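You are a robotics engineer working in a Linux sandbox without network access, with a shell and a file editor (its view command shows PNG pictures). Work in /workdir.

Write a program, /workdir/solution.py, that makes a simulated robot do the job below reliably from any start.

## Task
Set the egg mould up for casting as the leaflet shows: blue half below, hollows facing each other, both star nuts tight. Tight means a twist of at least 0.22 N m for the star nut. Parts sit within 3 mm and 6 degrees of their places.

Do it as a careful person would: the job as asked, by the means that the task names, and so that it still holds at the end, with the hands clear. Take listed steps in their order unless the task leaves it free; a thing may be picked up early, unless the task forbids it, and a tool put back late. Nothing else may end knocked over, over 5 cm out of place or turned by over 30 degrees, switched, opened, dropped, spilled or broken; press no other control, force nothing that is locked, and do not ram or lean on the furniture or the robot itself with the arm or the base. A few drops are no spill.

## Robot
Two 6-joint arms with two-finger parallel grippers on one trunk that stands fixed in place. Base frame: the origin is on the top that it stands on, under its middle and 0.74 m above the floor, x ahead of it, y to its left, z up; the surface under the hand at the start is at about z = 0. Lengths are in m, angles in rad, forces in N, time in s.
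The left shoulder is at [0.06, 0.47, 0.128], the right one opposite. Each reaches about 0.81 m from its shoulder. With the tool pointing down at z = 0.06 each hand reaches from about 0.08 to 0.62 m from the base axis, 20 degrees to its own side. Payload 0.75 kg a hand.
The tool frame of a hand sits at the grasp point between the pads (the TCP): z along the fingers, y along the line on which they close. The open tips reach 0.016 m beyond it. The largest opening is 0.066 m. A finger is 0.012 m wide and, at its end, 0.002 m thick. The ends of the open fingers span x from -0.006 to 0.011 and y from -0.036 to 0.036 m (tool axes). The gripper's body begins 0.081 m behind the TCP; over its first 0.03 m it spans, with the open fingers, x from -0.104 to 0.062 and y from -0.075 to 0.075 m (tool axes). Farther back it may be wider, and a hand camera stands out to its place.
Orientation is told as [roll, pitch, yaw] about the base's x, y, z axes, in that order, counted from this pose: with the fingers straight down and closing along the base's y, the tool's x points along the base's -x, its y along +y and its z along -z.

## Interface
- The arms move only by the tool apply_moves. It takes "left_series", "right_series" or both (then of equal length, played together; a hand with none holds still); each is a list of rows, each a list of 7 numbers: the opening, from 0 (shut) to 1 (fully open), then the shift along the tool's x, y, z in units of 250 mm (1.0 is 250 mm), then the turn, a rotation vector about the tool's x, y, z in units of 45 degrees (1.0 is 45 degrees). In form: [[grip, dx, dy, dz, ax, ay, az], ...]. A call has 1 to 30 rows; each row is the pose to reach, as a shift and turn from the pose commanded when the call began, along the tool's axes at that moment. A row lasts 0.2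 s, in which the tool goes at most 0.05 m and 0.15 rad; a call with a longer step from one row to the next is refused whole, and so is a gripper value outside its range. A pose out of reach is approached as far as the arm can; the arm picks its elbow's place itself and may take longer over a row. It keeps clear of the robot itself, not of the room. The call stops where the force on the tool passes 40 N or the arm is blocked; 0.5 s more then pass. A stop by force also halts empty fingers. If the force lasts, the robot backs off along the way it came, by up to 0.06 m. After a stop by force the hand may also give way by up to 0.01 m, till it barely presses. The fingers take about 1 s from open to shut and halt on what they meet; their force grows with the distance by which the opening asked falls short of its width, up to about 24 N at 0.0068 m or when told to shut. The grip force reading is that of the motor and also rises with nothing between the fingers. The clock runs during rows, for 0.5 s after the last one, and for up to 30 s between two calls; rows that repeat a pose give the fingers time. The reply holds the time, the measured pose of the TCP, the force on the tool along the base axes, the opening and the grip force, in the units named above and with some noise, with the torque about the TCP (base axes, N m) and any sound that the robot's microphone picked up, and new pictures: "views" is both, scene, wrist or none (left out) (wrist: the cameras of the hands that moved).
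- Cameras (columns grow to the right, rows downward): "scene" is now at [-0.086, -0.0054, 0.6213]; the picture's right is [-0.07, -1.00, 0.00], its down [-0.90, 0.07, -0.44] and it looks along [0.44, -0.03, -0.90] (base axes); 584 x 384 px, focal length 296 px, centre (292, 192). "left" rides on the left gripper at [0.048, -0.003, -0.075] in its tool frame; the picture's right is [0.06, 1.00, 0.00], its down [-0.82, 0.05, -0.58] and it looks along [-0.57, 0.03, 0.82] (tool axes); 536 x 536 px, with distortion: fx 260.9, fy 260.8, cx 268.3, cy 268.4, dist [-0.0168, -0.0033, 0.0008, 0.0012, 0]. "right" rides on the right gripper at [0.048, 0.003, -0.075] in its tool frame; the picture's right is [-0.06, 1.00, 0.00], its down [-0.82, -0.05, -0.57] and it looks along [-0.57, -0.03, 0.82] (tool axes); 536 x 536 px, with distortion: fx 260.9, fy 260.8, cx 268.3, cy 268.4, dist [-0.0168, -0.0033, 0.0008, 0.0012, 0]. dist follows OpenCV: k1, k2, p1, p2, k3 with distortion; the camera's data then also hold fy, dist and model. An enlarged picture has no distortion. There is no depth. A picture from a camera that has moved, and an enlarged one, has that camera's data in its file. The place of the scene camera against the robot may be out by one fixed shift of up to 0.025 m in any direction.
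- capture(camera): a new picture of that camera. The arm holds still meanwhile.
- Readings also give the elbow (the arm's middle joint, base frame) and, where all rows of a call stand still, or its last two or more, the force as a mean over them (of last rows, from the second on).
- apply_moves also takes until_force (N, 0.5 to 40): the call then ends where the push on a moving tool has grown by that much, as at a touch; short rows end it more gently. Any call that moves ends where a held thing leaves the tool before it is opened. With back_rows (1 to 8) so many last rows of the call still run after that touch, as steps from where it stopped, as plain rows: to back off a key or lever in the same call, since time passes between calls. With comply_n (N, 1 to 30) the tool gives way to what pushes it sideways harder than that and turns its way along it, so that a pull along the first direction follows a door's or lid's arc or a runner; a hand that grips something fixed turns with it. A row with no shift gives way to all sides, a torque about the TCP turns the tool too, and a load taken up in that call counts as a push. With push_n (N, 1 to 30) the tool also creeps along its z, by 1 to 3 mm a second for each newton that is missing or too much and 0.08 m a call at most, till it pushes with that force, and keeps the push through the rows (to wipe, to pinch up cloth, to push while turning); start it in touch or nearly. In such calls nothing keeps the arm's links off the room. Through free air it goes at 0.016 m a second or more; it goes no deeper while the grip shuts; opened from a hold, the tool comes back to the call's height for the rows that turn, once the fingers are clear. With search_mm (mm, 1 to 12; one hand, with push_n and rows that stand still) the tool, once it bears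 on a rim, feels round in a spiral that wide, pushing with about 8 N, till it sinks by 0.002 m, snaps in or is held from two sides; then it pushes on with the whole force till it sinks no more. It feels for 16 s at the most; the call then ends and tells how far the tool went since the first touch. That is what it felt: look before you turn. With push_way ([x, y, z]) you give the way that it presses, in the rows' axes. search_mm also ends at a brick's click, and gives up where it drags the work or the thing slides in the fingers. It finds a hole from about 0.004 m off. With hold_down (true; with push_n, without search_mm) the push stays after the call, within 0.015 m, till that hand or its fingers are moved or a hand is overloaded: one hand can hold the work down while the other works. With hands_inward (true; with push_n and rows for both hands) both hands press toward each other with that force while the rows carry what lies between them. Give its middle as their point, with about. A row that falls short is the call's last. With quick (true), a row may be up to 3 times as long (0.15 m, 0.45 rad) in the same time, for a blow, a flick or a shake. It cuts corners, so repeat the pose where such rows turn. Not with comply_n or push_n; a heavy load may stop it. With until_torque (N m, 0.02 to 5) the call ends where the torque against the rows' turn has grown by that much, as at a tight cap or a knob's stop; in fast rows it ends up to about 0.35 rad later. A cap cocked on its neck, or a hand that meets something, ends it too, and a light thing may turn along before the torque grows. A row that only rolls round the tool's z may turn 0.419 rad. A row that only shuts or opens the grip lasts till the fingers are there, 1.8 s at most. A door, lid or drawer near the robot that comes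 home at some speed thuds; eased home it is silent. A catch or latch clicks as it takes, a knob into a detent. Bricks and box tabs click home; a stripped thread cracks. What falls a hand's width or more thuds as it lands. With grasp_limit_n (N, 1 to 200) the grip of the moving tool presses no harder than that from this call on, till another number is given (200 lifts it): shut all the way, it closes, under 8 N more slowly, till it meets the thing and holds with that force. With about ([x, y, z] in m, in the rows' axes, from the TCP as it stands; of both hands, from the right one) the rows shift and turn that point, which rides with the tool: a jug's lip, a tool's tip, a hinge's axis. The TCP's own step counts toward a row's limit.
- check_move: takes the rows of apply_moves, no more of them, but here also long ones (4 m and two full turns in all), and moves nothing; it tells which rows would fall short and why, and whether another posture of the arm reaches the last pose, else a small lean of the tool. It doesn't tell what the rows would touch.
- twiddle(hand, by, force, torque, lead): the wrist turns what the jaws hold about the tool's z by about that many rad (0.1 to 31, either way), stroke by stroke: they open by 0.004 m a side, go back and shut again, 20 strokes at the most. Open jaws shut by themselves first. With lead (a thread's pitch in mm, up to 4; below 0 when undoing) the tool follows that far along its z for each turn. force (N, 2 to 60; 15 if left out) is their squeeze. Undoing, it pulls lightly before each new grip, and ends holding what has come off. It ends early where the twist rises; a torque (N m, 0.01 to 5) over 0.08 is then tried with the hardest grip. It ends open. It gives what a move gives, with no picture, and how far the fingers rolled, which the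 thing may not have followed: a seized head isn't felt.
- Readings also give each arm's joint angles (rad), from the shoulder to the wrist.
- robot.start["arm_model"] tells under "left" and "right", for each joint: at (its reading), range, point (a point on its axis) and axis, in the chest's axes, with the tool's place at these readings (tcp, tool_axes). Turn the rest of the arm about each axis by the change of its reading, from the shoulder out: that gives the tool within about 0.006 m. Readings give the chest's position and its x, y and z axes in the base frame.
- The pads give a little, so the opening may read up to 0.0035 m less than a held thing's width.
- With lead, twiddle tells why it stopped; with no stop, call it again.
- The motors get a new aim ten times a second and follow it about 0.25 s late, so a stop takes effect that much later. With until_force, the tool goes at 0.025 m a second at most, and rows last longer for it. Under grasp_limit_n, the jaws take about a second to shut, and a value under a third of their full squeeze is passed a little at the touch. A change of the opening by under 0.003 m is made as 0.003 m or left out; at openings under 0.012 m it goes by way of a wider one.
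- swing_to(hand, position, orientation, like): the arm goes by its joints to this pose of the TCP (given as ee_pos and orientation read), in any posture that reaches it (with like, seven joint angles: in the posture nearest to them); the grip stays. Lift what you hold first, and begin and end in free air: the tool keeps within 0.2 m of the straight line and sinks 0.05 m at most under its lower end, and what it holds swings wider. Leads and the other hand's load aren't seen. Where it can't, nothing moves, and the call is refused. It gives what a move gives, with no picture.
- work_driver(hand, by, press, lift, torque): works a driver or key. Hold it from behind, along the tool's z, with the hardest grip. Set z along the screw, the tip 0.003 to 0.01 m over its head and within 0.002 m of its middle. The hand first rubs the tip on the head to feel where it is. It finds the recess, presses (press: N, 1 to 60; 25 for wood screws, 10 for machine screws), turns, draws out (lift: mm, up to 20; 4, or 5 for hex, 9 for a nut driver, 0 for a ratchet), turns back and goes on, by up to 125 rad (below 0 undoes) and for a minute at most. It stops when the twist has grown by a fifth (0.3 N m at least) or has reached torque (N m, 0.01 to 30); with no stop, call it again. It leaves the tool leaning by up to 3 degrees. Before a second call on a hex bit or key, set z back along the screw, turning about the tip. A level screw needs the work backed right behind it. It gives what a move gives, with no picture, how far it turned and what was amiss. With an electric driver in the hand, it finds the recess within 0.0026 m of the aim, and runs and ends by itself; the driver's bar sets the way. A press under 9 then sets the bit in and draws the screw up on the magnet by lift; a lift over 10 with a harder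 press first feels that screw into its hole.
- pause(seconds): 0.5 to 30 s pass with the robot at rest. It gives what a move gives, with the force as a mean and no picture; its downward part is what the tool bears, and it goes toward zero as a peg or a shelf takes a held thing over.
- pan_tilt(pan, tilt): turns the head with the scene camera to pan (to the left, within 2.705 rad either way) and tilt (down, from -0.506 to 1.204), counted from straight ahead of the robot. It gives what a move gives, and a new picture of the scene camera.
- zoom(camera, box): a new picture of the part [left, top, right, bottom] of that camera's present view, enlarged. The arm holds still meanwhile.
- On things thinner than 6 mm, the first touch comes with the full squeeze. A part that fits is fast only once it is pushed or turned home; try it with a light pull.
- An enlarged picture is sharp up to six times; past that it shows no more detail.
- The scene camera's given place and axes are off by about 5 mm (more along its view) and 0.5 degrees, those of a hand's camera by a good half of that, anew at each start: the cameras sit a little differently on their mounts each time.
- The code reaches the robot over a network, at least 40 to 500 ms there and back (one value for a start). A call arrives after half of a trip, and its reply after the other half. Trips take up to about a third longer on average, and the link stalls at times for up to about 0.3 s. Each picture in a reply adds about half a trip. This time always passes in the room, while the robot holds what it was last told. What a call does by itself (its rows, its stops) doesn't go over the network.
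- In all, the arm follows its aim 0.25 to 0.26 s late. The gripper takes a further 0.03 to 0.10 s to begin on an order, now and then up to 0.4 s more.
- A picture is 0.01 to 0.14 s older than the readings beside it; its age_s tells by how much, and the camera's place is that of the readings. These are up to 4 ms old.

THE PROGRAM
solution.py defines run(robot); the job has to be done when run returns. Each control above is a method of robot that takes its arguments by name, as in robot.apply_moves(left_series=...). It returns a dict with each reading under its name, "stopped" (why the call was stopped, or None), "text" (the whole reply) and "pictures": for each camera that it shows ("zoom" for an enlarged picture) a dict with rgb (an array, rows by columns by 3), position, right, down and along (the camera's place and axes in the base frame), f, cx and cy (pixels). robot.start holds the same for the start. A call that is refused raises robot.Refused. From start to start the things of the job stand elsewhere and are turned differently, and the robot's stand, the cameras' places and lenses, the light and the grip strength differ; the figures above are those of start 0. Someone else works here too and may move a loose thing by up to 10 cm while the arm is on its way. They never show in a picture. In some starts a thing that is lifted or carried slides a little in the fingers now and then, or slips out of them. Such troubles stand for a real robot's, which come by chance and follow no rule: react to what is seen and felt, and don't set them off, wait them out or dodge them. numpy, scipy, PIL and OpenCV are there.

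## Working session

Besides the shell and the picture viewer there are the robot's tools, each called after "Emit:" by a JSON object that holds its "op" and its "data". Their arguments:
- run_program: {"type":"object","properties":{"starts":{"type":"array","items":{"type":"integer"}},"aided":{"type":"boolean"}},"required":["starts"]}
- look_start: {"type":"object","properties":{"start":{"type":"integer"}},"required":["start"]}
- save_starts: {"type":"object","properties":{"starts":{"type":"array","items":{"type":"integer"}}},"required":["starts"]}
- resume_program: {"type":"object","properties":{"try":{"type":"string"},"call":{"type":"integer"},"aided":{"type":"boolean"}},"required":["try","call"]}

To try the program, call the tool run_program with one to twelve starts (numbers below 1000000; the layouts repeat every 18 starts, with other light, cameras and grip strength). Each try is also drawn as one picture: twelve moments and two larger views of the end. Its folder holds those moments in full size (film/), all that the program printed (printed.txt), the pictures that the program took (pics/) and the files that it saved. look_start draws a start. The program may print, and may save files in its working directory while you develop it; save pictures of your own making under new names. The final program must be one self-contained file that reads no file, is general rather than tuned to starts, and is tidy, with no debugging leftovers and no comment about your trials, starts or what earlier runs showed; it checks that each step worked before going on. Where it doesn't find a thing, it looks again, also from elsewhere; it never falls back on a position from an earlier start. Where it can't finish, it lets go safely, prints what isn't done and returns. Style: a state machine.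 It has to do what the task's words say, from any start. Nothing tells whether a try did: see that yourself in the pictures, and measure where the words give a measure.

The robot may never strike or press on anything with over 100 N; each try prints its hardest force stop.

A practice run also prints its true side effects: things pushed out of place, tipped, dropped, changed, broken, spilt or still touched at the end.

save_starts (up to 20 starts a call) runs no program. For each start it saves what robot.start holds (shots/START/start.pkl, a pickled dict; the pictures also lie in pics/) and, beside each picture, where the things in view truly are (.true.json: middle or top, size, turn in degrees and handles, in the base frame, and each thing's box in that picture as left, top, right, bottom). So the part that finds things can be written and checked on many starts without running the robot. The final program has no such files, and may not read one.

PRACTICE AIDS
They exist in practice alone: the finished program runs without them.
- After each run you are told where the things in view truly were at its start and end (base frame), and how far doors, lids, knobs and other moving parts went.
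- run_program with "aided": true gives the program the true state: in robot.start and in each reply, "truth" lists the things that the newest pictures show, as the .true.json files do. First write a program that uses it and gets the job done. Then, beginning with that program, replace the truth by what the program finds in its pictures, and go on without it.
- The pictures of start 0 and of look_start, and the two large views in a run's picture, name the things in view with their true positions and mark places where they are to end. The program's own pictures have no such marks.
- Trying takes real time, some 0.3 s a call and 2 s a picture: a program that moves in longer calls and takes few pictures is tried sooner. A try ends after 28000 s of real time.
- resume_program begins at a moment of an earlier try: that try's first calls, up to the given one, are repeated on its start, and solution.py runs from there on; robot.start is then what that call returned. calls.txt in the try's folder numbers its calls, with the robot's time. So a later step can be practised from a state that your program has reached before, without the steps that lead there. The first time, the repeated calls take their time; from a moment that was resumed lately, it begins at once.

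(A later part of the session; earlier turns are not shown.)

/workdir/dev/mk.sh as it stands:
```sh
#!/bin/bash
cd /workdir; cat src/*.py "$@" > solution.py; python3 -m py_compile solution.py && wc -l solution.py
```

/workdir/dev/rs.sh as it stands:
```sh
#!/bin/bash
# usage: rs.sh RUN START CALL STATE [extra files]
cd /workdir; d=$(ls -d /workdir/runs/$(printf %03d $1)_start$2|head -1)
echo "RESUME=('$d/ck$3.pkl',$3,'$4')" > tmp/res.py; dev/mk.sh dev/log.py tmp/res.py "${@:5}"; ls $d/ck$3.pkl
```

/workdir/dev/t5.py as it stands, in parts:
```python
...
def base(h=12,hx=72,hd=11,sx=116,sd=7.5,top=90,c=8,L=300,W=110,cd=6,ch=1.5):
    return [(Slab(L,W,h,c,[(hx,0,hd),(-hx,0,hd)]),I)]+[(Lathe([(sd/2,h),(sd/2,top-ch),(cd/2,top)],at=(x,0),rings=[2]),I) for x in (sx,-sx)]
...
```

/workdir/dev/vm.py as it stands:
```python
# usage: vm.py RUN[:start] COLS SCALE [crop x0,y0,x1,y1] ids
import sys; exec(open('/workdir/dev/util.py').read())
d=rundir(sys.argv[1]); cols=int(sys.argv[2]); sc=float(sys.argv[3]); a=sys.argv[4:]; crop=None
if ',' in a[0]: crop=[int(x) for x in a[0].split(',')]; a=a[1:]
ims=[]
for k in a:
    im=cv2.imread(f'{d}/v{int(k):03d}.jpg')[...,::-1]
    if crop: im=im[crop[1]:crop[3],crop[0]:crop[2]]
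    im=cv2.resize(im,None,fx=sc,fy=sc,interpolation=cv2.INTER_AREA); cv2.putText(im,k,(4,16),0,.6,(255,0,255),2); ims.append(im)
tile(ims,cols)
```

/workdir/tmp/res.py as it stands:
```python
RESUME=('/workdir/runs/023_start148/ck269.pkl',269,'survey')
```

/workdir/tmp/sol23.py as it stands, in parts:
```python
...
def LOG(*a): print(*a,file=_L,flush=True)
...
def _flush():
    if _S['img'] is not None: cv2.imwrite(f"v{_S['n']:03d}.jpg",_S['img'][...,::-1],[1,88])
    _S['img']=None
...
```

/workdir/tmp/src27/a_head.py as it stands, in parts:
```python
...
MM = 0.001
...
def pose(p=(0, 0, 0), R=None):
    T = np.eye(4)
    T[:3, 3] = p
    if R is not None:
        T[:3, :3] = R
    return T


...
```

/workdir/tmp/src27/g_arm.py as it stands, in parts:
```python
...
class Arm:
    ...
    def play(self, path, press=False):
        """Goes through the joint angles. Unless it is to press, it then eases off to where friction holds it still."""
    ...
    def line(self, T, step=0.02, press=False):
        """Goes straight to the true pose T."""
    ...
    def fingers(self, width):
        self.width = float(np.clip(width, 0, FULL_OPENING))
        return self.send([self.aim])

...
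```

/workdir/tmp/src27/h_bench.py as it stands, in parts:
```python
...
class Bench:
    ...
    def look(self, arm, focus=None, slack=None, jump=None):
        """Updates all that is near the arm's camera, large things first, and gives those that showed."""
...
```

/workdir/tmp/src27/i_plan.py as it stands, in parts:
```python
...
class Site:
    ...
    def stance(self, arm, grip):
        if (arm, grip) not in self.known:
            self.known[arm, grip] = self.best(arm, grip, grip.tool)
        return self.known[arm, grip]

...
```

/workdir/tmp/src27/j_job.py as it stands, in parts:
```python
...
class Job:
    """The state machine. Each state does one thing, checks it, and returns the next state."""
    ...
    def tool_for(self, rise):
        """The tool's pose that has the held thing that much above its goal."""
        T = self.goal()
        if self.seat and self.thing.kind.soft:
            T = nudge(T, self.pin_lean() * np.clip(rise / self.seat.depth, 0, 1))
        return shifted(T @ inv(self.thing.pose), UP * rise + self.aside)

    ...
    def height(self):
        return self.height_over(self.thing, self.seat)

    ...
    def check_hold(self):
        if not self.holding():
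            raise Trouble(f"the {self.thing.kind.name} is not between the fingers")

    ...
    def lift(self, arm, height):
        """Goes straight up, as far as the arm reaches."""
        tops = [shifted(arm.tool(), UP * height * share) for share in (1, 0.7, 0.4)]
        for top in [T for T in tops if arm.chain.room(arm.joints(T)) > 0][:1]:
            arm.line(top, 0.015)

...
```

```bash
cd /workdir && grep -n "^approach\|^insert\|^back_off" runs/027_start165/log.txt | head -30; awk '/^sight #163/{c++} c>=1' runs/027_start165/log.txt | grep -v "v[0-9]* \(guide\|spacer\|star\|core\|spout\|pin block\|clamp\)" | cut -c1-230 | sed -n 1,100p
```

```text
20:approach #9 t6 right guide pin seat lean 0 [ 331.6 -230.6   30.0]
60:insert #28 t61
76:approach #37 t75 right guide pin seat lean 19 [ 282.1 -237.2   30.0]
123:insert #60 t105
140:approach #69 t120 left blue half seat lean 10 [305.8 241.3  11.0]
179:insert #93 t153
204:approach #104 t170 left pink half seat lean 10 [113.4 191.2  11.0]
236:insert #127 t198
253:approach #136 t213 right jacket seat lean 10 [ 562.9 -287.9   10.5]
279:approach #150 t231 left jacket seat lean 10 [518.3 349.0  10.5]
320:insert #177 t268
336:back_off #182 t290
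427:approach #222 t344 right pink half seat lean 4 [333.8 -11.0  59.1]
472:insert #245 t374
490:approach #254 t388 right jacket seat lean 10 [162.2  -4.9  11.3]
525:insert #275 t416
550:approach #286 t435 right jacket seat lean 20 [ 643.6 -329.6   10.5]
599:insert #318 t478
621:approach #328 t494 left clamp plate seat lean 10 [431.5  11.9   5.0]
664:insert #356 t533
685:approach #366 t549 right spacer seat lean 0 [  84.8 -212.6    4.5]
727:insert #383 t576
752:approach #393 t594 right spacer seat lean 30 [ 195.4 -203.7    4.4]
792:insert #414 t626
812:approach #424 t644 left star nut seat lean 0 [343.0 416.9   8.5]
848:insert #443 t673
861:approach #448 t730 right star nut seat lean 0 [ 138.6 -157.1    8.6]
902:insert #468 t762
916:approach #473 t819 left star nut seat lean 0 [324.2 104.4  97.2]
947:approach #486 t905 right star nut seat lean 0 [ 323.2 -132.2   97.8]
sight #163 t252
    v47 held jacket ok s0.67 n194 u0.7 [ 0.4 -0.1 -0.3][-0.2  0.0  0.0]
    v47 base ok s0.78 n30 u0.4 [ 0.4 -0.3 -0.0][ 0.0 -0.1 -0.1]
    v47 pink half ok s0.88 n137 u0.9 [-0.1  0.7  0.4][-0.1  0.0 -0.1]
align #164 t252
      line [ 1.2  1.5 -8.7][-0.1  0.3  0.2] left [ 0.7 -0.0 -0.1][0.1 0.0 0.2]
      line [ 0.7 -0.0 -0.1][0.1 0.0 0.2] left [-0.1  0.2 -0.9][-0.1  0.0 -0.1]
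    v48 held jacket ok s0.68 n194 u0.7 [ 0.5 -0.0 -0.3][-0.1  0.0  0.0]
    v48 base ok s0.80 n31 u1.4 [ 0.1 -0.9 -0.6][-0.3 -0.0 -0.0]
    v48 pink half ok s0.88 n139 u0.6 [0.1 0.4 0.2][0.0 0.0 0.0]
      line [ 0.0 -0.2 -6.1][-0.2  0.1 -0.0] left [ 1.5 -1.4  0.2][-0.2 -0.2 -0.1]
      line [ 1.5 -1.4  0.2][-0.2 -0.2 -0.1] left [-0.7  0.1 -0.7][ 0.0  0.0 -0.0]
      line [-0.7  0.1 -0.7][ 0.0  0.0 -0.0] left [-0.5 -0.2 -0.2][ 0.0  0.1 -0.0]
      line [-0.5 -0.2 -0.2][ 0.0  0.1 -0.0] left [ 0.2 -0.6 -0.3][-0.2  0.0  0.1]
    v49 held jacket ok s0.69 n194 u0.6 [ 0.4 -0.0 -0.2][-0.1 -0.0  0.0]
    v49 base ok s0.71 n28 u2.7 [-0.3 -1.5  0.9][-0.5  0.2  0.1]
    v49 pink half ok s0.86 n126 u2.0 [ 0.1  0.9 -0.4][ 0.3 -0.0  0.0]
      line [ 0.3 -0.3 -0.6][-0.4  0.2  0.2] left [ 0.2 -0.2  1.3][-0.1  0.0  0.1]
    v50 held jacket ok s0.68 n194 u0.5 [ 0.3 -0.0 -0.2][-0.0 -0.0  0.0]
    v50 pink half ok s0.82 n87 u1.0 [-0.0  0.1  0.5][0.2 0.0 0.1]
      line [ 0.2 -0.5  0.7][0.1 0.0 0.1] left [ 0.5 -0.2 -1.3][ 0.0 -0.1 -0.0]
      line [ 0.5 -0.2 -1.3][ 0.0 -0.1 -0.0] left [-0.1  0.3  0.9][-0.1 -0.1 -0.0]
    v51 held jacket ok s0.69 n194 u0.5 [ 0.3 -0.0 -0.2][-0.0 -0.0  0.0]
    v51 pink half ok s0.84 n83 u1.1 [-0.1 -0.1  0.7][0.1 0.1 0.1]
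insert #177 t268
      line [  0.0  -0.2 -11.1][0.1 0.0 0.1] left [-0.3  0.4 -2.1][0.1 0.2 0.0] press
      height 38.3
push_home #178 t270
      line [ -0.3   0.4 -15.9][0.1 0.2 0.0] left [ 0.0  0.2 -3.9][0.3 0.3 0.3] press
      height 26.6
push_home #179 t272
      line [  0.0   0.2 -15.5][0.3 0.3 0.3] left [ -0.3   1.4 -11.2][0.9 0.4 0.0] press
      height 23.2
    PUSH {'push_n': 10, 'search_mm': 4} {'_contact_force': [-4.5, 5.4, 10.1], '_moment': [0.11, -0.14, 0.03], '_opening': 0.0568, 'the  tool went since the first touch': [-0.0015, 0.0002, -0.0024]}
    v52 held jacket NO s0.43 n95 u4.0 [ 0.8 -0.6  1.0][-0.1  0.8 -0.3]
    v52 base ok s0.68 n86 u1.7 [ 0.6 -1.5 -0.6][ 0.2  0.0 -0.2]
    v52 pink half ok s0.83 n138 u3.2 [-1.1  1.6 -0.1][-0.2 -0.0  0.6]
      height 21.6
      height 21.6
back_off #182 t290
    JUMP from s0.39
    v53 held jacket ok s0.88 n51 u2.7 [ 2.3  0.5 15.0][-0.1  1.1 -0.3]
    v53 base ok s0.69 n95 u1.1 [ 0.4  0.3 -0.1][ 0.2  0.1 -0.0]
    v53 pink half ok s0.84 n138 u4.5 [-0.4  3.0  0.2][-0.1  0.0  0.2]
      line [-0.3  3.1 39.1][-0.2  0.0 -0.1] left [-0.3  0.4  9.8][-1.8 -1.0  0.3]
    JUMP from s0.25
    v54 held jacket ok s0.52 n135 u1.8 [-0.1 -0.3  3.8][-0.3 -7.5  0.1]
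    anchor False 6 [0.0 0.0 0.0][0.0 0.0 0.0]
    v55 base ok s0.47 n88 u0.9 [ 0.0 -0.4  0.4][ 0.0 -0.1 -0.1]
    v55 pink half NO s0.14 n71 u2.0 [ 0.2 -1.4  0.2][ 0.1  0.0 -0.0]
      line [-0.1 -4.3 32.9][ 5.6 -0.6  0.2] left [-3.2 -2.3 -3.2][ 0.1  0.2 -0.4]
sight #186 t297
    v56 held jacket NO s0.21 n197 u1.5 [-0.5 -0.3  1.4][0.1 0.1 0.1]
    anchor False 6 [0.0 0.0 0.0][0.0 0.0 0.0]
    anchor False 1 [0.0 0.0 0.0][0.0 0.0 0.0]
      line [-43.2  -2.7  -3.1][ 0.1  0.2 -0.4] left [-16.0  -4.8  -4.0][0.4 1.4 1.3]
    v59 held jacket NO s0.28 n197 u2.6 [0.1 1.3 0.0][-0.3 -0.1 -0.3]
    anchor False 6 [0.0 0.0 0.0][0.0 0.0 0.0]
    v60 base NO s0.38 n91 u1.3 [ 0.4 -0.7  0.1][ 0.2  0.1 -0.3]
    v60 blue half NO s0.09 n58 u2.6 [-2.2  0.6  0.7][-0.0 -0.1 -0.2]
    v60 pink half NO s0.08 n131 u2.3 [-2.0 -0.0  0.6][ 0.0 -0.2  0.0]
      line [63.5 -3.9 -4.2][0.5 1.5 1.4] left [16.8  5.5 -2.4][ 0.1 -0.9  2.4]
    v61 held jacket NO s0.24 n194 u1.7 [ 0.2 -0.9 -0.4][ 0.1 -0.0  0.0]
    anchor False 6 [0.0 0.0 0.0][0.0 0.0 0.0]
    anchor False 1 [0.0 0.0 0.0][0.0 0.0 0.0]
  EXC Trouble('the base is not in sight')
  PRINT sight: the base is not in sight
recover #191 t303
      fingers 0 -> 56.8 moved [ 0.3 -0.3  0.1][-0.1 -0.1  0.2]
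      line [ 0.0  0.0 22.0][0.0 0.0 0.0] left [-3.1 -3.6 -5.2][ 0.2  0.0 -1.5]
survey #193 t306
    v64 base ok s0.78 n296 u0.7 [ 0.7  0.3 -0.1][-0.0 -0.1 -0.5]
    v64 leaflet ok s0.96 n53 u3.8 [-4.2 -0.0  3.7][-0.0 -0.2 -0.0]
    v64 jacket ok s0.82 n132 u0.7 [-0.4  0.1  0.1][-0.2 -0.0  0.1]
inspect #201 t312
    v65 base ok s0.79 n314 u0.2 [-0.1 -0.0 -0.1][ 0.0  0.0 -0.0]
    v65 blue half ok s0.96 n43 u1.7 [1.0 0.6 0.2][-0.0 -0.0 -0.0]
    v65 pink half NO s0.29 n206 u1.5 [0.6 0.5 0.3][ 0.0  0.0 -0.1]
  PRINT the pink half is not to be seen in its place
reroute #203 t315
carry_over #203 t315
put_down #205 t322
    v66 held jacket NO s0.13 n196 u0.8 [-0.1  0.3 -0.3][ 0.0 -0.0 -0.1]
    v66 base ok s0.99 n41 u1.2 [ 0.3  0.4 -0.6][ 0.1 -0.5  0.1]
      line [  1.1   1.9 -40.0][-0.0 -1.1 -0.8] left [-0.9  0.8 -2.2][ 0.1 -0.1 -0.5]
      line [ -0.9   0.8 -13.2][ 0.1 -0.1 -0.5] left [-1.1  1.4 -0.8][ 0.1  0.1 -0.6]
release #208 t326
      fingers 66 -> 66.0 moved [0.4 0.0 0.1][ 0.0 -0.1  0.3]
withdraw #210 t328
      line [ 0.0  0.0 35.0][0.0 0.0 0.0] left [-0.4  1.6  1.3][-0.0 -0.0 -0.5]
    anchor True 3 [-0.6  2.4  3.1][ 0.4 -0.9 -1.3]
    v67 base ok s0.90 n46 u2.1 [ 1.3 -0.3 -0.3][-0.1 -1.2 -0.2]
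    JUMP from s0.81
    v67 jacket ok s0.84 n209 u1.0 [-0.6 -0.2  4.3][0.1 0.3 0.3]
search #212 t330
survey #212 t330
    v68 base ok s0.77 n296 u0.2 [-0.1 -0.0 -0.1][-0.0 -0.0  0.0]
    v68 leaflet ok s0.96 n53 u3.8 [-3.9 -0.1  4.0][-0.0 -0.2 -0.0]
    v68 jacket ok s0.82 n267 u2.3 [ 0.6 -5.6 -1.4][ 0.5 -0.4  0.4]
    v68 jacket ok s0.83 n132 u0.7 [-0.3  0.3 -0.0][-0.2  0.0  0.0]
```

```bash
cd /workdir && cat tmp/stop.py; ls runs/027_start165/ck*.pkl | tr '\n' ' '; ls runs/027_start162/ck*.pkl | tr '\n' ' '; sed -n 176,186p runs/027_start165/calls.txt | cut -c1-200; cat src/f_belief.py | sed -n 70,140p
```

```text
_rel=Job.release
def _stop(s):
    _rel(s); s.lift(s.arm,0.04); return None
_stop.__name__='release'; Job.release=_stop
runs/027_start165/ck0.pkl runs/027_start165/ck101.pkl runs/027_start165/ck104.pkl runs/027_start165/ck117.pkl runs/027_start165/ck133.pkl runs/027_start165/ck136.pkl runs/027_start165/ck140.pkl runs/027_start165/ck148.pkl runs/027_start165/ck150.pkl runs/027_start165/ck163.pkl runs/027_start165/ck186.pkl runs/027_start165/ck193.pkl runs/027_start165/ck201.pkl runs/027_start165/ck212.pkl runs/027_start165/ck22.pkl runs/027_start165/ck220.pkl runs/027_start165/ck222.pkl runs/027_start165/ck237.pkl runs/027_start165/ck251.pkl runs/027_start165/ck254.pkl runs/027_start165/ck269.pkl runs/027_start165/ck283.pkl runs/027_start165/ck286.pkl runs/027_start165/ck300.pkl runs/027_start165/ck325.pkl runs/027_start165/ck328.pkl runs/027_start165/ck34.pkl runs/027_start165/ck343.pkl runs/027_start165/ck363.pkl runs/027_start165/ck366.pkl runs/027_start165/ck37.pkl runs/027_start165/ck378.pkl runs/027_start165/ck390.pkl runs/027_start165/ck393.pkl runs/027_start165/ck407.pkl runs/027_start165/ck420.pkl runs/027_start165/ck424.pkl runs/027_start165/ck436.pkl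 runs/027_start165/ck448.pkl runs/027_start165/ck461.pkl runs/027_start165/ck473.pkl runs/027_start165/ck486.pkl runs/027_start165/ck498.pkl runs/027_start165/ck50.pkl runs/027_start165/ck511.pkl runs/027_start165/ck525.pkl runs/027_start165/ck537.pkl runs/027_start165/ck549.pkl runs/027_start165/ck561.pkl runs/027_start165/ck572.pkl runs/027_start165/ck584.pkl runs/027_start165/ck595.pkl runs/027_start165/ck608.pkl runs/027_start165/ck622.pkl runs/027_start165/ck636.pkl runs/027_start165/ck650.pkl runs/027_start165/ck66.pkl runs/027_start165/ck662.pkl runs/027_start165/ck676.pkl runs/027_start165/ck687.pkl runs/027_start165/ck69.pkl runs/027_start165/ck698.pkl runs/027_start165/ck713.pkl runs/027_start165/ck721.pkl runs/027_start165/ck723.pkl runs/027_start165/ck739.pkl runs/027_start165/ck755.pkl runs/027_start165/ck773.pkl runs/027_start165/ck776.pkl runs/027_start165/ck798.pkl runs/027_start165/ck810.pkl runs/027_start165/ck82.pkl runs/027_start165/ck825.pkl runs/027_start165/ck828.pkl runs/027_start165/ck840.pkl runs/027_start165/ck852.pkl runs/027_start165/ck855.pkl runs/027_start165/ck868.pkl runs/027_start165/ck884.pkl runs/027_start165/ck9.pkl runs/027_start162/ck0.pkl runs/027_start162/ck102.pkl runs/027_start162/ck123.pkl runs/027_start162/ck127.pkl runs/027_start162/ck140.pkl runs/027_start162/ck159.pkl runs/027_start162/ck163.pkl runs/027_start162/ck178.pkl runs/027_start162/ck197.pkl runs/027_start162/ck221.pkl runs/027_start162/ck225.pkl runs/027_start162/ck23.pkl runs/027_start162/ck237.pkl runs/027_start162/ck263.pkl runs/027_start162/ck267.pkl runs/027_start162/ck280.pkl runs/027_start162/ck301.pkl runs/027_start162/ck305.pkl runs/027_start162/ck317.pkl runs/027_start162/ck336.pkl runs/027_start162/ck340.pkl runs/027_start162/ck353.pkl runs/027_start162/ck36.pkl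 runs/027_start162/ck365.pkl runs/027_start162/ck369.pkl runs/027_start162/ck381.pkl runs/027_start162/ck397.pkl runs/027_start162/ck40.pkl runs/027_start162/ck412.pkl runs/027_start162/ck423.pkl runs/027_start162/ck436.pkl runs/027_start162/ck448.pkl runs/027_start162/ck459.pkl runs/027_start162/ck470.pkl runs/027_start162/ck484.pkl runs/027_start162/ck496.pkl runs/027_start162/ck511.pkl runs/027_start162/ck52.pkl runs/027_start162/ck524.pkl runs/027_start162/ck536.pkl runs/027_start162/ck550.pkl runs/027_start162/ck567.pkl runs/027_start162/ck571.pkl runs/027_start162/ck590.pkl runs/027_start162/ck606.pkl runs/027_start162/ck619.pkl runs/027_start162/ck634.pkl runs/027_start162/ck638.pkl runs/027_start162/ck651.pkl runs/027_start162/ck668.pkl runs/027_start162/ck672.pkl runs/027_start162/ck684.pkl runs/027_start162/ck698.pkl runs/027_start162/ck70.pkl runs/027_start162/ck85.pkl runs/027_start162/ck89.pkl runs/027_start162/ck9.pkl 176 268.0 s apply_moves
177 268.1 s capture
178 270.2 s apply_moves
179 271.9 s apply_moves
180 273.4 s apply_moves
181 290.2 s apply_moves
182 290.3 s capture
183 291.1 s capture
184 293.9 s apply_moves
185 294.0 s capture
186 297.0 s apply_moves

    def __init__(self, belief, cov):
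        belief.derive(belief.add(self), ORIGIN, cov)

    def value(self):
        return gap(self.pose, ORIGIN)


class Thing:
    """Its pose is in the base frame, or in the tool's axes while an arm holds it."""

    def __init__(self, belief, kind):
        self.kind, self.arm, self.seat, self.found = kind, None, None, False
        self.hints = []     # poses to try first when it is lost
        belief.derive(belief.add(self), ORIGIN, np.zeros((6, 6)))

    def place(self):
        return self.arm.tool() @ self.pose if self.arm else self.pose

    def body(self):
        """Its solids; a rubber one is as much narrower as the fingers squeeze it."""
        squeeze = self.arm.opening / (2 * self.kind.high[1]) if self.arm and self.kind.soft else 1
        return [(solid, np.diag([1, min(1, squeeze), 1, 1])) for solid, _ in self.kind.body]

    def middle(self):
        return carry(self.place(), self.kind.middle)

    def about_middle(self, cov, T=None):
        """A covariance meant for the thing's middle, as one for its origin; a round thing gets no spin."""
        T = self.pose if T is None else T
        J = lever(carry(T, self.kind.middle), T[:3, 3])
        if not self.kind.folds:
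            J[3:, 3:] -= np.outer(T[:3, 2], T[:3, 2])
        return J @ cov @ J.T


class Eye:
    """A picture, the place it was taken from, and the errors that this place depends on."""

    def __init__(self, view, read, errors, arm=None, blockers=()):
        self.view, self.read, self.errors, self.pivot = view, read, errors, read[:3, 3]
        self.arm, self.blockers = arm, list(blockers)

    def place(self):
        return nudge(self.read, sum(error.value() for error in self.errors)) @ (self.arm.mount if self.arm else ORIGIN)

    def sight(self, thing):
        """The thing's pose in the camera's axes, and how it moves with the belief's items."""
        if thing.arm is self.arm is not None:
            back = inv(self.arm.mount)
            return back @ thing.pose, [(thing, axes(back[:3, :3]))]
        back, T = inv(self.place()), thing.place()
        turn = axes(back[:3, :3])
        links = [(thing, turn)]
        if thing.arm:
            tool = thing.arm.tool()
            links = [(thing, turn @ axes(tool[:3, :3]))]
            links += [(e, turn @ lever(tool[:3, 3], T[:3, 3])) for e in (thing.arm.fixed, thing.arm.local)]
        return back @ T, links + [(e, -turn @ lever(self.pivot, T[:3, 3])) for e in self.errors]

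    def in_front(self, thing, T, others):
        """The solids that may hide a thing whose pose in the camera's axes is T."""
        centre, found = carry(T, thing.kind.middle), list(self.blockers)
        for other in others:
            if other is not thing and other.found:
                B = self.sight(other)[0]
                c = carry(B, other.kind.middle)
                nearest = centre * np.clip(c @ centre / (centre @ centre), 0, 1)
                if norm(c - nearest) < other.kind.radius + thing.kind.radius:
                    found += [(solid, B, (1.5 if other.arm else -0.3) * MM) for solid, _ in other.kind.body]
        return found
```

```bash
cd /workdir && cat > tmp/x1.py <<'EOF'
def _sink(s,height,limit,feel=True):
    s.arm.line(s.tool_for(height),0.004,press=True)
    if 0 < s.height()-limit < 2.5*MM: s.arm.line(s.tool_for(height-4*MM),0.004,press=True)
    s.check_hold()
    return s.height()<=limit
Job.sink=_sink
def _bo(s):
    LOG('STUCK'); s.bench.look(s.arm); s.arm.play([s.arm.q]); s.bench.look(s.arm)
    s.arm.fingers(s.stance.width); s.bench.look(s.arm); s.lift(s.arm,0.035); s.bench.look(s.arm); _flush()
    return None
_bo.__name__='back_off'; Job.back_off=_bo
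EOF
dev/rs.sh 27 165 163 sight tmp/x1.py tmp/stop.py
```

```text
2258 solution.py
/workdir/runs/027_start165/ck163.pkl
```

Emit:
{"op": "resume_program", "data": {"try": "027_start165", "call": 163}}

```text
start 165: the program ran to its end; ended at 275 s after 17 calls; force stops 0; side effects: none; picture: runs/028_start165/film.png
truly, at the start (base frame, m): lower mould half middle [0.304, 0.245, 0.011], turned -68.0 degrees; upper mould half middle [0.113, 0.194, 0.011], turned -3.0 degrees; clamp plate middle [0.432, 0.014, 0.005], turned -85.0 degrees; guide pin middle [0.281, -0.234, 0.03], turned -90.0 degrees; mould jacket middle [0.519, 0.351, 0.011], turned -126.0 degrees; spacer middle [0.084, -0.211, 0.005], turned 105.0 degrees; core pin middle [0.258, -0.442, 0.007], turned -134.0 degrees; pouring spout middle [0.24, -0.33, 0.025], turned -13.0 degrees; guide pin middle [0.335, -0.234, 0.03], turned -90.0 degrees; mould jacket middle [0.562, -0.286, 0.011], turned -179.0 degrees; spacer middle [0.194, -0.201, 0.005], turned -168.0 degrees; core pin middle [0.042, -0.278, 0.007], turned -57.0 degrees; pouring spout middle [0.503, -0.415, 0.025], turned -39.0 degrees; star nut middle [0.343, 0.418, 0.009], turned 138.0 degrees; star nut middle [0.138, -0.155, 0.009], turned -99.0 degrees; pin block middle [0.308, -0.302, 0.012], turned -90.0 degrees
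truly, at the end (base frame, m): lower mould half middle [0.324, -0.012, 0.031], turned 90.0 degrees; upper mould half middle [0.324, -0.013, 0.053], turned -90.0 degrees; clamp plate middle [0.432, 0.014, 0.005], turned -85.0 degrees; mould jacket middle [0.324, -0.013, 0.031], turned 90.0 degrees; spacer middle [0.084, -0.211, 0.005], turned 105.0 degrees; core pin middle [0.258, -0.442, 0.007], turned -134.0 degrees; pouring spout middle [0.24, -0.33, 0.025], turned -13.0 degrees; guide pin middle [0.323, -0.086, 0.034], turned 29.0 degrees; mould jacket middle [0.645, -0.328, 0.011], turned -179.0 degrees; spacer middle [0.194, -0.201, 0.005], turned -168.0 degrees; core pin middle [0.042, -0.278, 0.007], turned -57.0 degrees; pouring spout middle [0.503, -0.415, 0.025], turned -39.0 degrees; star nut middle [0.343, 0.418, 0.009], turned 138.0 degrees; star nut middle [0.138, -0.155, 0.009], turned -99.0 degrees; mould base middle [0.323, -0.012, 0.049], turned -90.0 degrees; leaflet middle [0.592, 0.022, 0.133], turned -87.0 degrees
```

```bash
cd /workdir && cat > tmp/x2.py <<'EOF'
OFF=2.0
_ph=Job.push_home
def _p(s):
    if s.tries==1: s.aside=s.bench.base.pose[:3,0]*OFF*MM
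    return _ph(s)
_p.__name__='push_home'; Job.push_home=_p
EOF
dev/rs.sh 27 165 163 sight tmp/x1.py tmp/x2.py tmp/stop.py; grep -A14 "^insert" runs/028_start165/log.txt | cut -c1-160
```

```text
2264 solution.py
/workdir/runs/027_start165/ck163.pkl
insert #173 t264
      line [  0.2   0.3 -12.4][-0.2  0.1  0.0] left [ 0.2  0.0 -0.8][-0.2  0.0 -0.1] press
      height 37.1
push_home #174 t266
      line [  0.2   0.0 -15.7][-0.2  0.0 -0.1] left [-0.6  0.1 -2.2][-0.1  0.0 -0.1] press
      height 23.4
push_home #175 t268
      line [ -0.6   0.1 -15.9][-0.1  0.0 -0.1] left [-0.6 -0.9 -1.5][-0.2  0.0 -0.1] press
      height 9.2
push_home #176 t270
      line [ -0.6  -0.9 -15.9][-0.2  0.0 -0.1] left [-1.1  0.2 -6.9][ 0.2  0.1 -0.2] press
      height 0.2
release #177 t271
      fingers 66 -> 66.0 moved [0.2 0.0 0.1][ 0.1 -0.1  0.0]
      line [ 0.0  0.0 40.0][0.0 0.0 0.0] left [ 0.1 -0.3 -1.2][ 0.1 -0.0  0.1]
```

Emit:
{"op": "resume_program", "data": {"try": "027_start165", "call": 163}}

```text
start 165: the program ran to its end; ended at 276 s after 17 calls; force stops 0; side effects: none; picture: runs/029_start165/film.png
truly, at the start (base frame, m): lower mould half middle [0.304, 0.245, 0.011], turned -68.0 degrees; upper mould half middle [0.113, 0.194, 0.011], turned -3.0 degrees; clamp plate middle [0.432, 0.014, 0.005], turned -85.0 degrees; guide pin middle [0.281, -0.234, 0.03], turned -90.0 degrees; mould jacket middle [0.519, 0.351, 0.011], turned -126.0 degrees; spacer middle [0.084, -0.211, 0.005], turned 105.0 degrees; core pin middle [0.258, -0.442, 0.007], turned -134.0 degrees; pouring spout middle [0.24, -0.33, 0.025], turned -13.0 degrees; guide pin middle [0.335, -0.234, 0.03], turned -90.0 degrees; mould jacket middle [0.562, -0.286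, 0.011], turned -179.0 degrees; spacer middle [0.194, -0.201, 0.005], turned -168.0 degrees; core pin middle [0.042, -0.278, 0.007], turned -57.0 degrees; pouring spout middle [0.503, -0.415, 0.025], turned -39.0 degrees; star nut middle [0.343, 0.418, 0.009], turned 138.0 degrees; star nut middle [0.138, -0.155, 0.009], turned -99.0 degrees; pin block middle [0.308, -0.302, 0.012], turned -90.0 degrees
truly, at the end (base frame, m): lower mould half middle [0.323, -0.012, 0.031], turned 90.0 degrees; upper mould half middle [0.323, -0.013, 0.053], turned -90.0 degrees; clamp plate middle [0.432, 0.014, 0.005], turned -85.0 degrees; mould jacket middle [0.323, -0.012, 0.031], turned 90.0 degrees; spacer middle [0.084, -0.211, 0.005], turned 105.0 degrees; core pin middle [0.258, -0.442, 0.007], turned -134.0 degrees; pouring spout middle [0.24, -0.33, 0.025], turned -13.0 degrees; guide pin middle [0.323, -0.086, 0.034], turned 29.0 degrees; mould jacket middle [0.645, -0.328, 0.011], turned -179.0 degrees; spacer middle [0.194, -0.201, 0.005], turned -168.0 degrees; core pin middle [0.042, -0.278, 0.007], turned -57.0 degrees; pouring spout middle [0.503, -0.415, 0.025], turned -39.0 degrees; star nut middle [0.343, 0.418, 0.009], turned 138.0 degrees; star nut middle [0.138, -0.155, 0.009], turned -99.0 degrees; mould base middle [0.323, -0.012, 0.049], turned -90.0 degrees; leaflet middle [0.592, 0.022, 0.133], turned -87.0 degrees
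```

```bash
cd /workdir && grep -A44 "^insert" runs/029_start165/log.txt | cut -c1-160
```

```text
insert #173 t264
      line [ -0.0  -0.1 -12.7][-0.2  0.1 -0.1] left [-0.1  0.2  0.2][-0.3 -0.1 -0.0] press
      height 36.4
push_home #174 t267
      line [ -0.1   2.2 -15.4][-0.3 -0.1 -0.0] left [ 0.6  0.4 -0.3][ 0.1  0.1 -0.1] press
      height 20.8
push_home #175 t268
      line [  0.6   0.4 -15.9][ 0.1  0.1 -0.1] left [ 0.6  0.5 -1.0][ 0.2  0.1 -0.1] press
      height 6.1
push_home #176 t270
      line [  0.6   0.5 -12.8][ 0.2  0.1 -0.1] left [ 0.4  0.8 -6.5][ 0.4  0.1 -0.2] press
      height 0.1
release #177 t271
      fingers 66 -> 66.0 moved [0.2 0.1 0.1][ 0.0 -0.1  0.0]
      line [ 0.0  0.0 40.0][0.0 0.0 0.0] left [ 0.2 -0.5 -0.3][0.1 0.1 0.2]
end 180 275.6 real 40
```

```bash
cd /workdir && sed -i 's/^OFF=.*/OFF=-1.5/' tmp/x2.py && dev/rs.sh 27 165 163 sight tmp/x1.py tmp/x2.py tmp/stop.py
```

```text
2264 solution.py
/workdir/runs/027_start165/ck163.pkl
```

Emit:
{"op": "resume_program", "data": {"try": "027_start165", "call": 163}}

```text
start 165: the program ran to its end; ended at 276 s after 18 calls; force stops 0; side effects: none; picture: runs/030_start165/film.png
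truly, at the start (base frame, m): lower mould half middle [0.304, 0.245, 0.011], turned -68.0 degrees; upper mould half middle [0.113, 0.194, 0.011], turned -3.0 degrees; clamp plate middle [0.432, 0.014, 0.005], turned -85.0 degrees; guide pin middle [0.281, -0.234, 0.03], turned -90.0 degrees; mould jacket middle [0.519, 0.351, 0.011], turned -126.0 degrees; spacer middle [0.084, -0.211, 0.005], turned 105.0 degrees; core pin middle [0.258, -0.442, 0.007], turned -134.0 degrees; pouring spout middle [0.24, -0.33, 0.025], turned -13.0 degrees; guide pin middle [0.335, -0.234, 0.03], turned -90.0 degrees; mould jacket middle [0.562, -0.286, 0.011], turned -179.0 degrees; spacer middle [0.194, -0.201, 0.005], turned -168.0 degrees; core pin middle [0.042, -0.278, 0.007], turned -57.0 degrees; pouring spout middle [0.503, -0.415, 0.025], turned -39.0 degrees; star nut middle [0.343, 0.418, 0.009], turned 138.0 degrees; star nut middle [0.138, -0.155, 0.009], turned -99.0 degrees; pin block middle [0.308, -0.302, 0.012], turned -90.0 degrees
truly, at the end (base frame, m): lower mould half middle [0.324, -0.013, 0.031], turned 90.0 degrees; upper mould half middle [0.324, -0.014, 0.053], turned -90.0 degrees; clamp plate middle [0.432, 0.014, 0.005], turned -85.0 degrees; mould jacket middle [0.325, -0.014, 0.031], turned 90.0 degrees; spacer middle [0.084, -0.211, 0.005], turned 105.0 degrees; core pin middle [0.258, -0.442, 0.007], turned -134.0 degrees; pouring spout middle [0.24, -0.33, 0.025], turned -13.0 degrees; mould jacket middle [0.645, -0.328, 0.011], turned -179.0 degrees; spacer middle [0.194, -0.201, 0.005], turned -168.0 degrees; core pin middle [0.042, -0.278, 0.007], turned -57.0 degrees; pouring spout middle [0.503, -0.415, 0.025], turned -39.0 degrees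; star nut middle [0.343, 0.418, 0.009], turned 138.0 degrees; star nut middle [0.138, -0.155, 0.009], turned -99.0 degrees; mould base middle [0.323, -0.012, 0.049], turned -90.0 degrees; leaflet middle [0.592, 0.022, 0.133], turned -87.0 degrees; pin block middle [0.308, -0.302, 0.012], turned -90.0 degrees
```

```bash
cd /workdir && grep -A44 "^insert" runs/030_start165/log.txt | cut -c1-160
```

```text
insert #174 t265
      line [ -0.0  -0.0 -10.3][-0.1  0.0  0.1] left [ 0.2  0.4 -0.3][-0.0  0.0 -0.0] press
      height 36.3
push_home #175 t267
      line [  0.2  -1.1 -16.0][-0.0  0.0 -0.0] left [-0.5 -1.0 -2.1][-0.3 -0.0 -0.1] press
      height 22.8
push_home #176 t269
      line [ -0.5  -1.0 -15.6][-0.3 -0.0 -0.1] left [-0.8 -1.4 -1.7][-0.3 -0.1 -0.1] press
      height 9.0
push_home #177 t270
      line [ -0.8  -1.4 -15.5][-0.3 -0.1 -0.1] left [-1.1 -0.1 -6.0][ 0.2  0.0 -0.3] press
      height -0.8
release #178 t272
      fingers 66 -> 66.0 moved [0.2 0.1 0.1][0.0 0.0 0.0]
      line [ 0.0  0.0 40.0][0.0 0.0 0.0] left [-0.3  0.6  0.6][0.2 0.2 0.0]
end 181 276.0 real 43
```

```bash
cd /workdir && cat > tmp/x2.py <<'EOF'
OFFS=[(-2.5,0),(0,2),(0,-2),(-3.5,0),(4.5,0),(-2,2),(-2,-2),(-4.5,0)]
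_ph=Job.push_home
def _p(s):
    if not s.aside.any(): LOG('OFF',OFFS[0]); s.aside=s.bench.base.pose[:3,:2]@np.array(OFFS.pop(0))*MM
    return _ph(s)
_p.__name__='push_home'; Job.push_home=_p
def _again(s):
    s.aside=np.zeros(3); s.arm.line(s.tool_for(s.site.rise),0.006); s.tries=0
    return s.sight if OFFS else None
_again.__name__='release'; Job.release=_again
EOF
dev/rs.sh 27 165 163 sight tmp/x1.py tmp/x2.py
```

```text
2264 solution.py
/workdir/runs/027_start165/ck163.pkl
```

Emit:
{"op": "resume_program", "data": {"try": "027_start165", "call": 163}}

```text
start 165: the program ran to its end; ended at 274 s after 18 calls; force stops 0; side effects: none; picture: runs/031_start165/film.png
truly, at the start (base frame, m): lower mould half middle [0.304, 0.245, 0.011], turned -68.0 degrees; upper mould half middle [0.113, 0.194, 0.011], turned -3.0 degrees; clamp plate middle [0.432, 0.014, 0.005], turned -85.0 degrees; guide pin middle [0.281, -0.234, 0.03], turned -90.0 degrees; mould jacket middle [0.519, 0.351, 0.011], turned -126.0 degrees; spacer middle [0.084, -0.211, 0.005], turned 105.0 degrees; core pin middle [0.258, -0.442, 0.007], turned -134.0 degrees; pouring spout middle [0.24, -0.33, 0.025], turned -13.0 degrees; guide pin middle [0.335, -0.234, 0.03], turned -90.0 degrees; mould jacket middle [0.562, -0.286, 0.011], turned -179.0 degrees; spacer middle [0.194, -0.201, 0.005], turned -168.0 degrees; core pin middle [0.042, -0.278, 0.007], turned -57.0 degrees; pouring spout middle [0.503, -0.415, 0.025], turned -39.0 degrees; star nut middle [0.343, 0.418, 0.009], turned 138.0 degrees; star nut middle [0.138, -0.155, 0.009], turned -99.0 degrees; pin block middle [0.308, -0.302, 0.012], turned -90.0 degrees
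truly, at the end (base frame, m): lower mould half middle [0.324, -0.013, 0.031], turned 90.0 degrees; upper mould half middle [0.324, -0.014, 0.053], turned -90.0 degrees; clamp plate middle [0.432, 0.014, 0.005], turned -85.0 degrees; mould jacket middle [0.325, -0.013, 0.031], turned 90.0 degrees; spacer middle [0.084, -0.211, 0.005], turned 105.0 degrees; core pin middle [0.258, -0.442, 0.007], turned -134.0 degrees; pouring spout middle [0.24, -0.33, 0.025], turned -13.0 degrees; guide pin middle [0.324, -0.087, 0.034], turned 28.0 degrees; mould jacket middle [0.645, -0.328, 0.011], turned -179.0 degrees; spacer middle [0.194, -0.201, 0.005], turned -168.0 degrees; core pin middle [0.042, -0.278, 0.007], turned -57.0 degrees; pouring spout middle [0.503, -0.415, 0.025], turned -39.0 degrees; star nut middle [0.343, 0.418, 0.009], turned 138.0 degrees; star nut middle [0.138, -0.155, 0.009], turned -99.0 degrees; mould base middle [0.323, -0.012, 0.049], turned -90.0 degrees; leaflet middle [0.592, 0.022, 0.133], turned -87.0 degrees
```

```bash
cd /workdir && grep  "^insert\|OFF\|press$\|STUCK\|EXC\|JUMP" runs/031_start165/log.txt | cut -c1-160; grep -A40 STUCK runs/031_start165/log.txt | cut -c1-160
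```

```text
insert #170 t260
      line [  0.3   0.1 -12.2][-0.2  0.1 -0.0] left [ 0.7 -0.6 -0.4][-0.0  0.4  0.0] press
OFF (-2.5, 0)
      line [  0.7  -3.1 -16.0][-0.0  0.4  0.0] left [-0.6 -2.3 -2.6][-0.2 -0.0 -0.1] press
      line [ -0.6  -2.3 -15.6][-0.2 -0.0 -0.1] left [-0.7 -2.5 -2.0][-0.0 -0.0 -0.1] press
      line [ -0.7  -2.5 -16.4][-0.0 -0.0 -0.1] left [ -1.2  -1.1 -12.9][ 0.6  0.2 -0.3] press
STUCK
    JUMP from s0.95
    JUMP from s0.95
STUCK
    JUMP from s0.95
    v4 held jacket ok s0.99 n30 u1.9 [ 1.5  0.4 -2.0][-0.1  3.1 -0.5]
    v4 base ok s0.89 n87 u2.7 [-0.0 -0.3 -1.0][ 0.7 -0.0 -0.1]
    v4 clamp plate ok s0.96 n66 u0.7 [ 0.2 -0.2  0.1][-0.0 -0.0  0.1]
    v4 pink half ok s0.84 n139 u2.3 [ 0.6 -1.1  0.6][-0.0  0.1  0.0]
    JUMP from s0.95
    v5 held jacket ok s0.94 n45 u1.9 [-1.8 -0.1 -1.0][ 0.0 -1.5  0.6]
    v5 base ok s0.88 n85 u1.0 [-0.2  0.1 -0.5][ 0.1 -0.1  0.1]
    v5 clamp plate ok s0.97 n62 u0.7 [ 0.1 -0.0  0.2][-0.1 -0.1  0.1]
    v5 pink half ok s0.85 n139 u1.5 [0.4 0.1 0.7][-0.1  0.1  0.1]
      fingers 66 -> 66.0 moved [0.2 0.5 0.7][0.1 0.0 0.0]
    v6 held jacket ok s0.96 n59 u2.0 [-1.8 -0.2  1.4][ 0.2 -0.2  0.1]
    v6 base ok s0.93 n93 u0.7 [-0.1  0.3 -0.4][ 0.0 -0.0 -0.0]
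    v6 clamp plate ok s0.97 n57 u0.4 [ 0.1 -0.1  0.1][ 0.0 -0.1  0.0]
    v6 pink half ok s0.85 n140 u1.5 [0.3 0.4 0.6][-0.1  0.1  0.0]
      line [ 0.0  0.0 35.0][0.0 0.0 0.0] left [-0.1  0.5 -1.8][0.1 0.2 0.1]
    v7 held jacket NO s0.38 n202 u3.3 [-0.3 -0.9  2.0][ 0.2 -0.0 -0.0]
    v7 clamp plate ok s0.95 n101 u0.5 [-0.1  0.3  0.3][ 0.0 -0.1  0.0]
    v7 pink half ok s0.79 n102 u1.5 [0.5 0.4 0.7][0.0 0.0 0.1]
end 181 274.2 real 43
```

```bash
cd /workdir && sed -i 's/^OFFS=.*/OFFS=[(-4,0),(0,2.5),(0,-2.5),(4.5,0),(-2,2),(-2,-2),(-4.5,0)]/' tmp/x2.py && dev/rs.sh 27 165 163 sight tmp/x1.py tmp/x2.py
```

```text
2264 solution.py
/workdir/runs/027_start165/ck163.pkl
```

Emit:
{"op": "resume_program", "data": {"try": "027_start165", "call": 163}}

```text
start 165: the program ran to its end; ended at 317 s after 47 calls; force stops 0; side effects: none; picture: runs/032_start165/film.png
truly, at the start (base frame, m): lower mould half middle [0.304, 0.245, 0.011], turned -68.0 degrees; upper mould half middle [0.113, 0.194, 0.011], turned -3.0 degrees; clamp plate middle [0.432, 0.014, 0.005], turned -85.0 degrees; guide pin middle [0.281, -0.234, 0.03], turned -90.0 degrees; mould jacket middle [0.519, 0.351, 0.011], turned -126.0 degrees; spacer middle [0.084, -0.211, 0.005], turned 105.0 degrees; core pin middle [0.258, -0.442, 0.007], turned -134.0 degrees; pouring spout middle [0.24, -0.33, 0.025], turned -13.0 degrees; guide pin middle [0.335, -0.234, 0.03], turned -90.0 degrees; mould jacket middle [0.562, -0.286, 0.011], turned -179.0 degrees; spacer middle [0.194, -0.201, 0.005], turned -168.0 degrees; core pin middle [0.042, -0.278, 0.007], turned -57.0 degrees; pouring spout middle [0.503, -0.415, 0.025], turned -39.0 degrees; star nut middle [0.343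, 0.418, 0.009], turned 138.0 degrees; star nut middle [0.138, -0.155, 0.009], turned -99.0 degrees; pin block middle [0.308, -0.302, 0.012], turned -90.0 degrees
truly, at the end (base frame, m): lower mould half middle [0.324, -0.013, 0.031], turned 90.0 degrees; upper mould half middle [0.324, -0.015, 0.053], turned -90.0 degrees; clamp plate middle [0.432, 0.014, 0.005], turned -85.0 degrees; mould jacket middle [0.325, -0.014, 0.05], turned 90.0 degrees; spacer middle [0.084, -0.211, 0.005], turned 105.0 degrees; core pin middle [0.258, -0.442, 0.007], turned -134.0 degrees; pouring spout middle [0.24, -0.33, 0.025], turned -13.0 degrees; guide pin middle [0.324, -0.087, 0.035], turned 27.0 degrees; mould jacket middle [0.645, -0.328, 0.011], turned -179.0 degrees; spacer middle [0.194, -0.201, 0.005], turned -168.0 degrees; core pin middle [0.042, -0.278, 0.007], turned -57.0 degrees; pouring spout middle [0.503, -0.415, 0.025], turned -39.0 degrees; star nut middle [0.343, 0.418, 0.009], turned 138.0 degrees; star nut middle [0.138, -0.155, 0.009], turned -99.0 degrees; mould base middle [0.323, -0.012, 0.049], turned -90.0 degrees; leaflet middle [0.592, 0.022, 0.133], turned -87.0 degrees
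```

```bash
cd /workdir && grep  "^insert\|OFF\|press$\|STUCK\|EXC\|JUMP" runs/032_start165/log.txt | cut -c1-160; grep -A40 STUCK runs/032_start165/log.txt | grep -v "base\|clamp" | cut -c1-160
```

```text
insert #173 t264
      line [  0.3   0.3 -12.5][-0.1  0.2  0.1] left [ 0.8 -0.6  1.6][-0.4 -0.2  0.2] press
OFF (-4, 0)
      line [  0.8  -4.6 -15.3][-0.4 -0.2  0.2] left [-1.0 -3.3 -3.6][-0.4 -0.1 -0.2] press
      line [ -1.0  -3.3 -15.3][-0.4 -0.1 -0.2] left [-0.9 -3.1 -3.9][-0.5 -0.1 -0.1] press
      line [ -0.9  -3.1 -18.3][-0.5 -0.1 -0.1] left [ -1.2  -2.2 -12.7][ 0.2  0.0 -0.4] press
      line [ -1.2  -2.2 -16.7][ 0.2  0.0 -0.4] left [ -1.3  -1.1 -14.0][ 0.4  0.3 -0.3] press
    JUMP from s0.36
insert #188 t287
      line [ -0.2  -0.2 -14.2][ 0.2 -0.1  0.1] left [ 0.1 -1.0 -0.2][-0.0  0.0  0.1] press
OFF (0, 2.5)
      line [ -2.4  -1.0 -15.9][-0.0  0.0  0.1] left [-1.7 -0.8 -0.3][-0.0  0.2  0.0] press
      line [ -1.7  -0.8 -16.0][-0.0  0.2  0.0] left [-1.6 -1.0 -0.8][-0.0  0.2 -0.1] press
      line [ -1.6  -1.0 -12.4][-0.0  0.2 -0.1] left [-2.4  0.0 -7.7][ 0.4  0.3 -0.1] press
insert #200 t304
      line [  0.0  -0.2 -14.2][ 0.2 -0.2  0.1] left [-0.3 -0.4 -1.2][ 0.0 -0.1  0.1] press
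OFF (0, -2.5)
      line [  2.2  -0.4 -15.9][ 0.0 -0.1  0.1] left [ 1.6 -0.4 -0.6][-0.1 -0.1  0.5] press
      line [  1.6  -0.4 -15.8][-0.1 -0.1  0.5] left [  1.4   0.3 -12.5][ 0.4 -0.2  0.0] press
STUCK
    JUMP from s0.48
    JUMP from s0.39
STUCK
    JUMP from s0.48
    v10 held jacket ok s0.93 n51 u2.1 [ 1.5  0.0 11.4][0.0 0.5 0.1]
    v10 pink half ok s0.85 n137 u2.2 [ 0.7 -1.0  0.1][-0.1  0.1 -0.2]
    v11 held jacket ok s0.91 n51 u2.0 [-0.7  0.2 -1.3][-0.0 -0.1  0.1]
    v11 pink half ok s0.86 n138 u1.5 [ 0.4 -0.1  0.5][-0.2  0.1 -0.0]
      fingers 66 -> 66.0 moved [ 0.6 -0.9  0.4][-0.2 -0.2  0.1]
    v12 held jacket ok s0.93 n59 u1.4 [-0.3 -0.5 -0.3][0.1 0.2 0.0]
    v12 pink half ok s0.86 n140 u1.6 [0.3 0.4 0.6][-0.2  0.1  0.0]
      line [ 0.0  0.0 35.0][0.0 0.0 0.0] left [-0.9  0.8 -0.5][ 0.1  0.1 -0.0]
    JUMP from s0.39
    v13 held jacket ok s0.58 n164 u2.1 [ 3.2  0.6 10.4][ 0.2  0.1 -0.0]
    v13 pink half ok s0.82 n103 u2.0 [0.3 0.5 1.1][-0.1  0.0  0.1]
end 210 316.5 real 107
```

```bash
cd /workdir && python3 dev/vm.py 32:165 3 0.55 9 10 11 12 13 && ls runs/032_start165
```

```text
calls.txt
ck163.pkl
ck179.pkl
ck193.pkl
film
film.png
first.pkl
fits.pkl
log.txt
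pics
printed.txt
solution.py
v001.jpg
v002.jpg
v003.jpg
v004.jpg
v005.jpg
v006.jpg
v007.jpg
v008.jpg
v009.jpg
v010.jpg
v011.jpg
v012.jpg
v013.jpg
```

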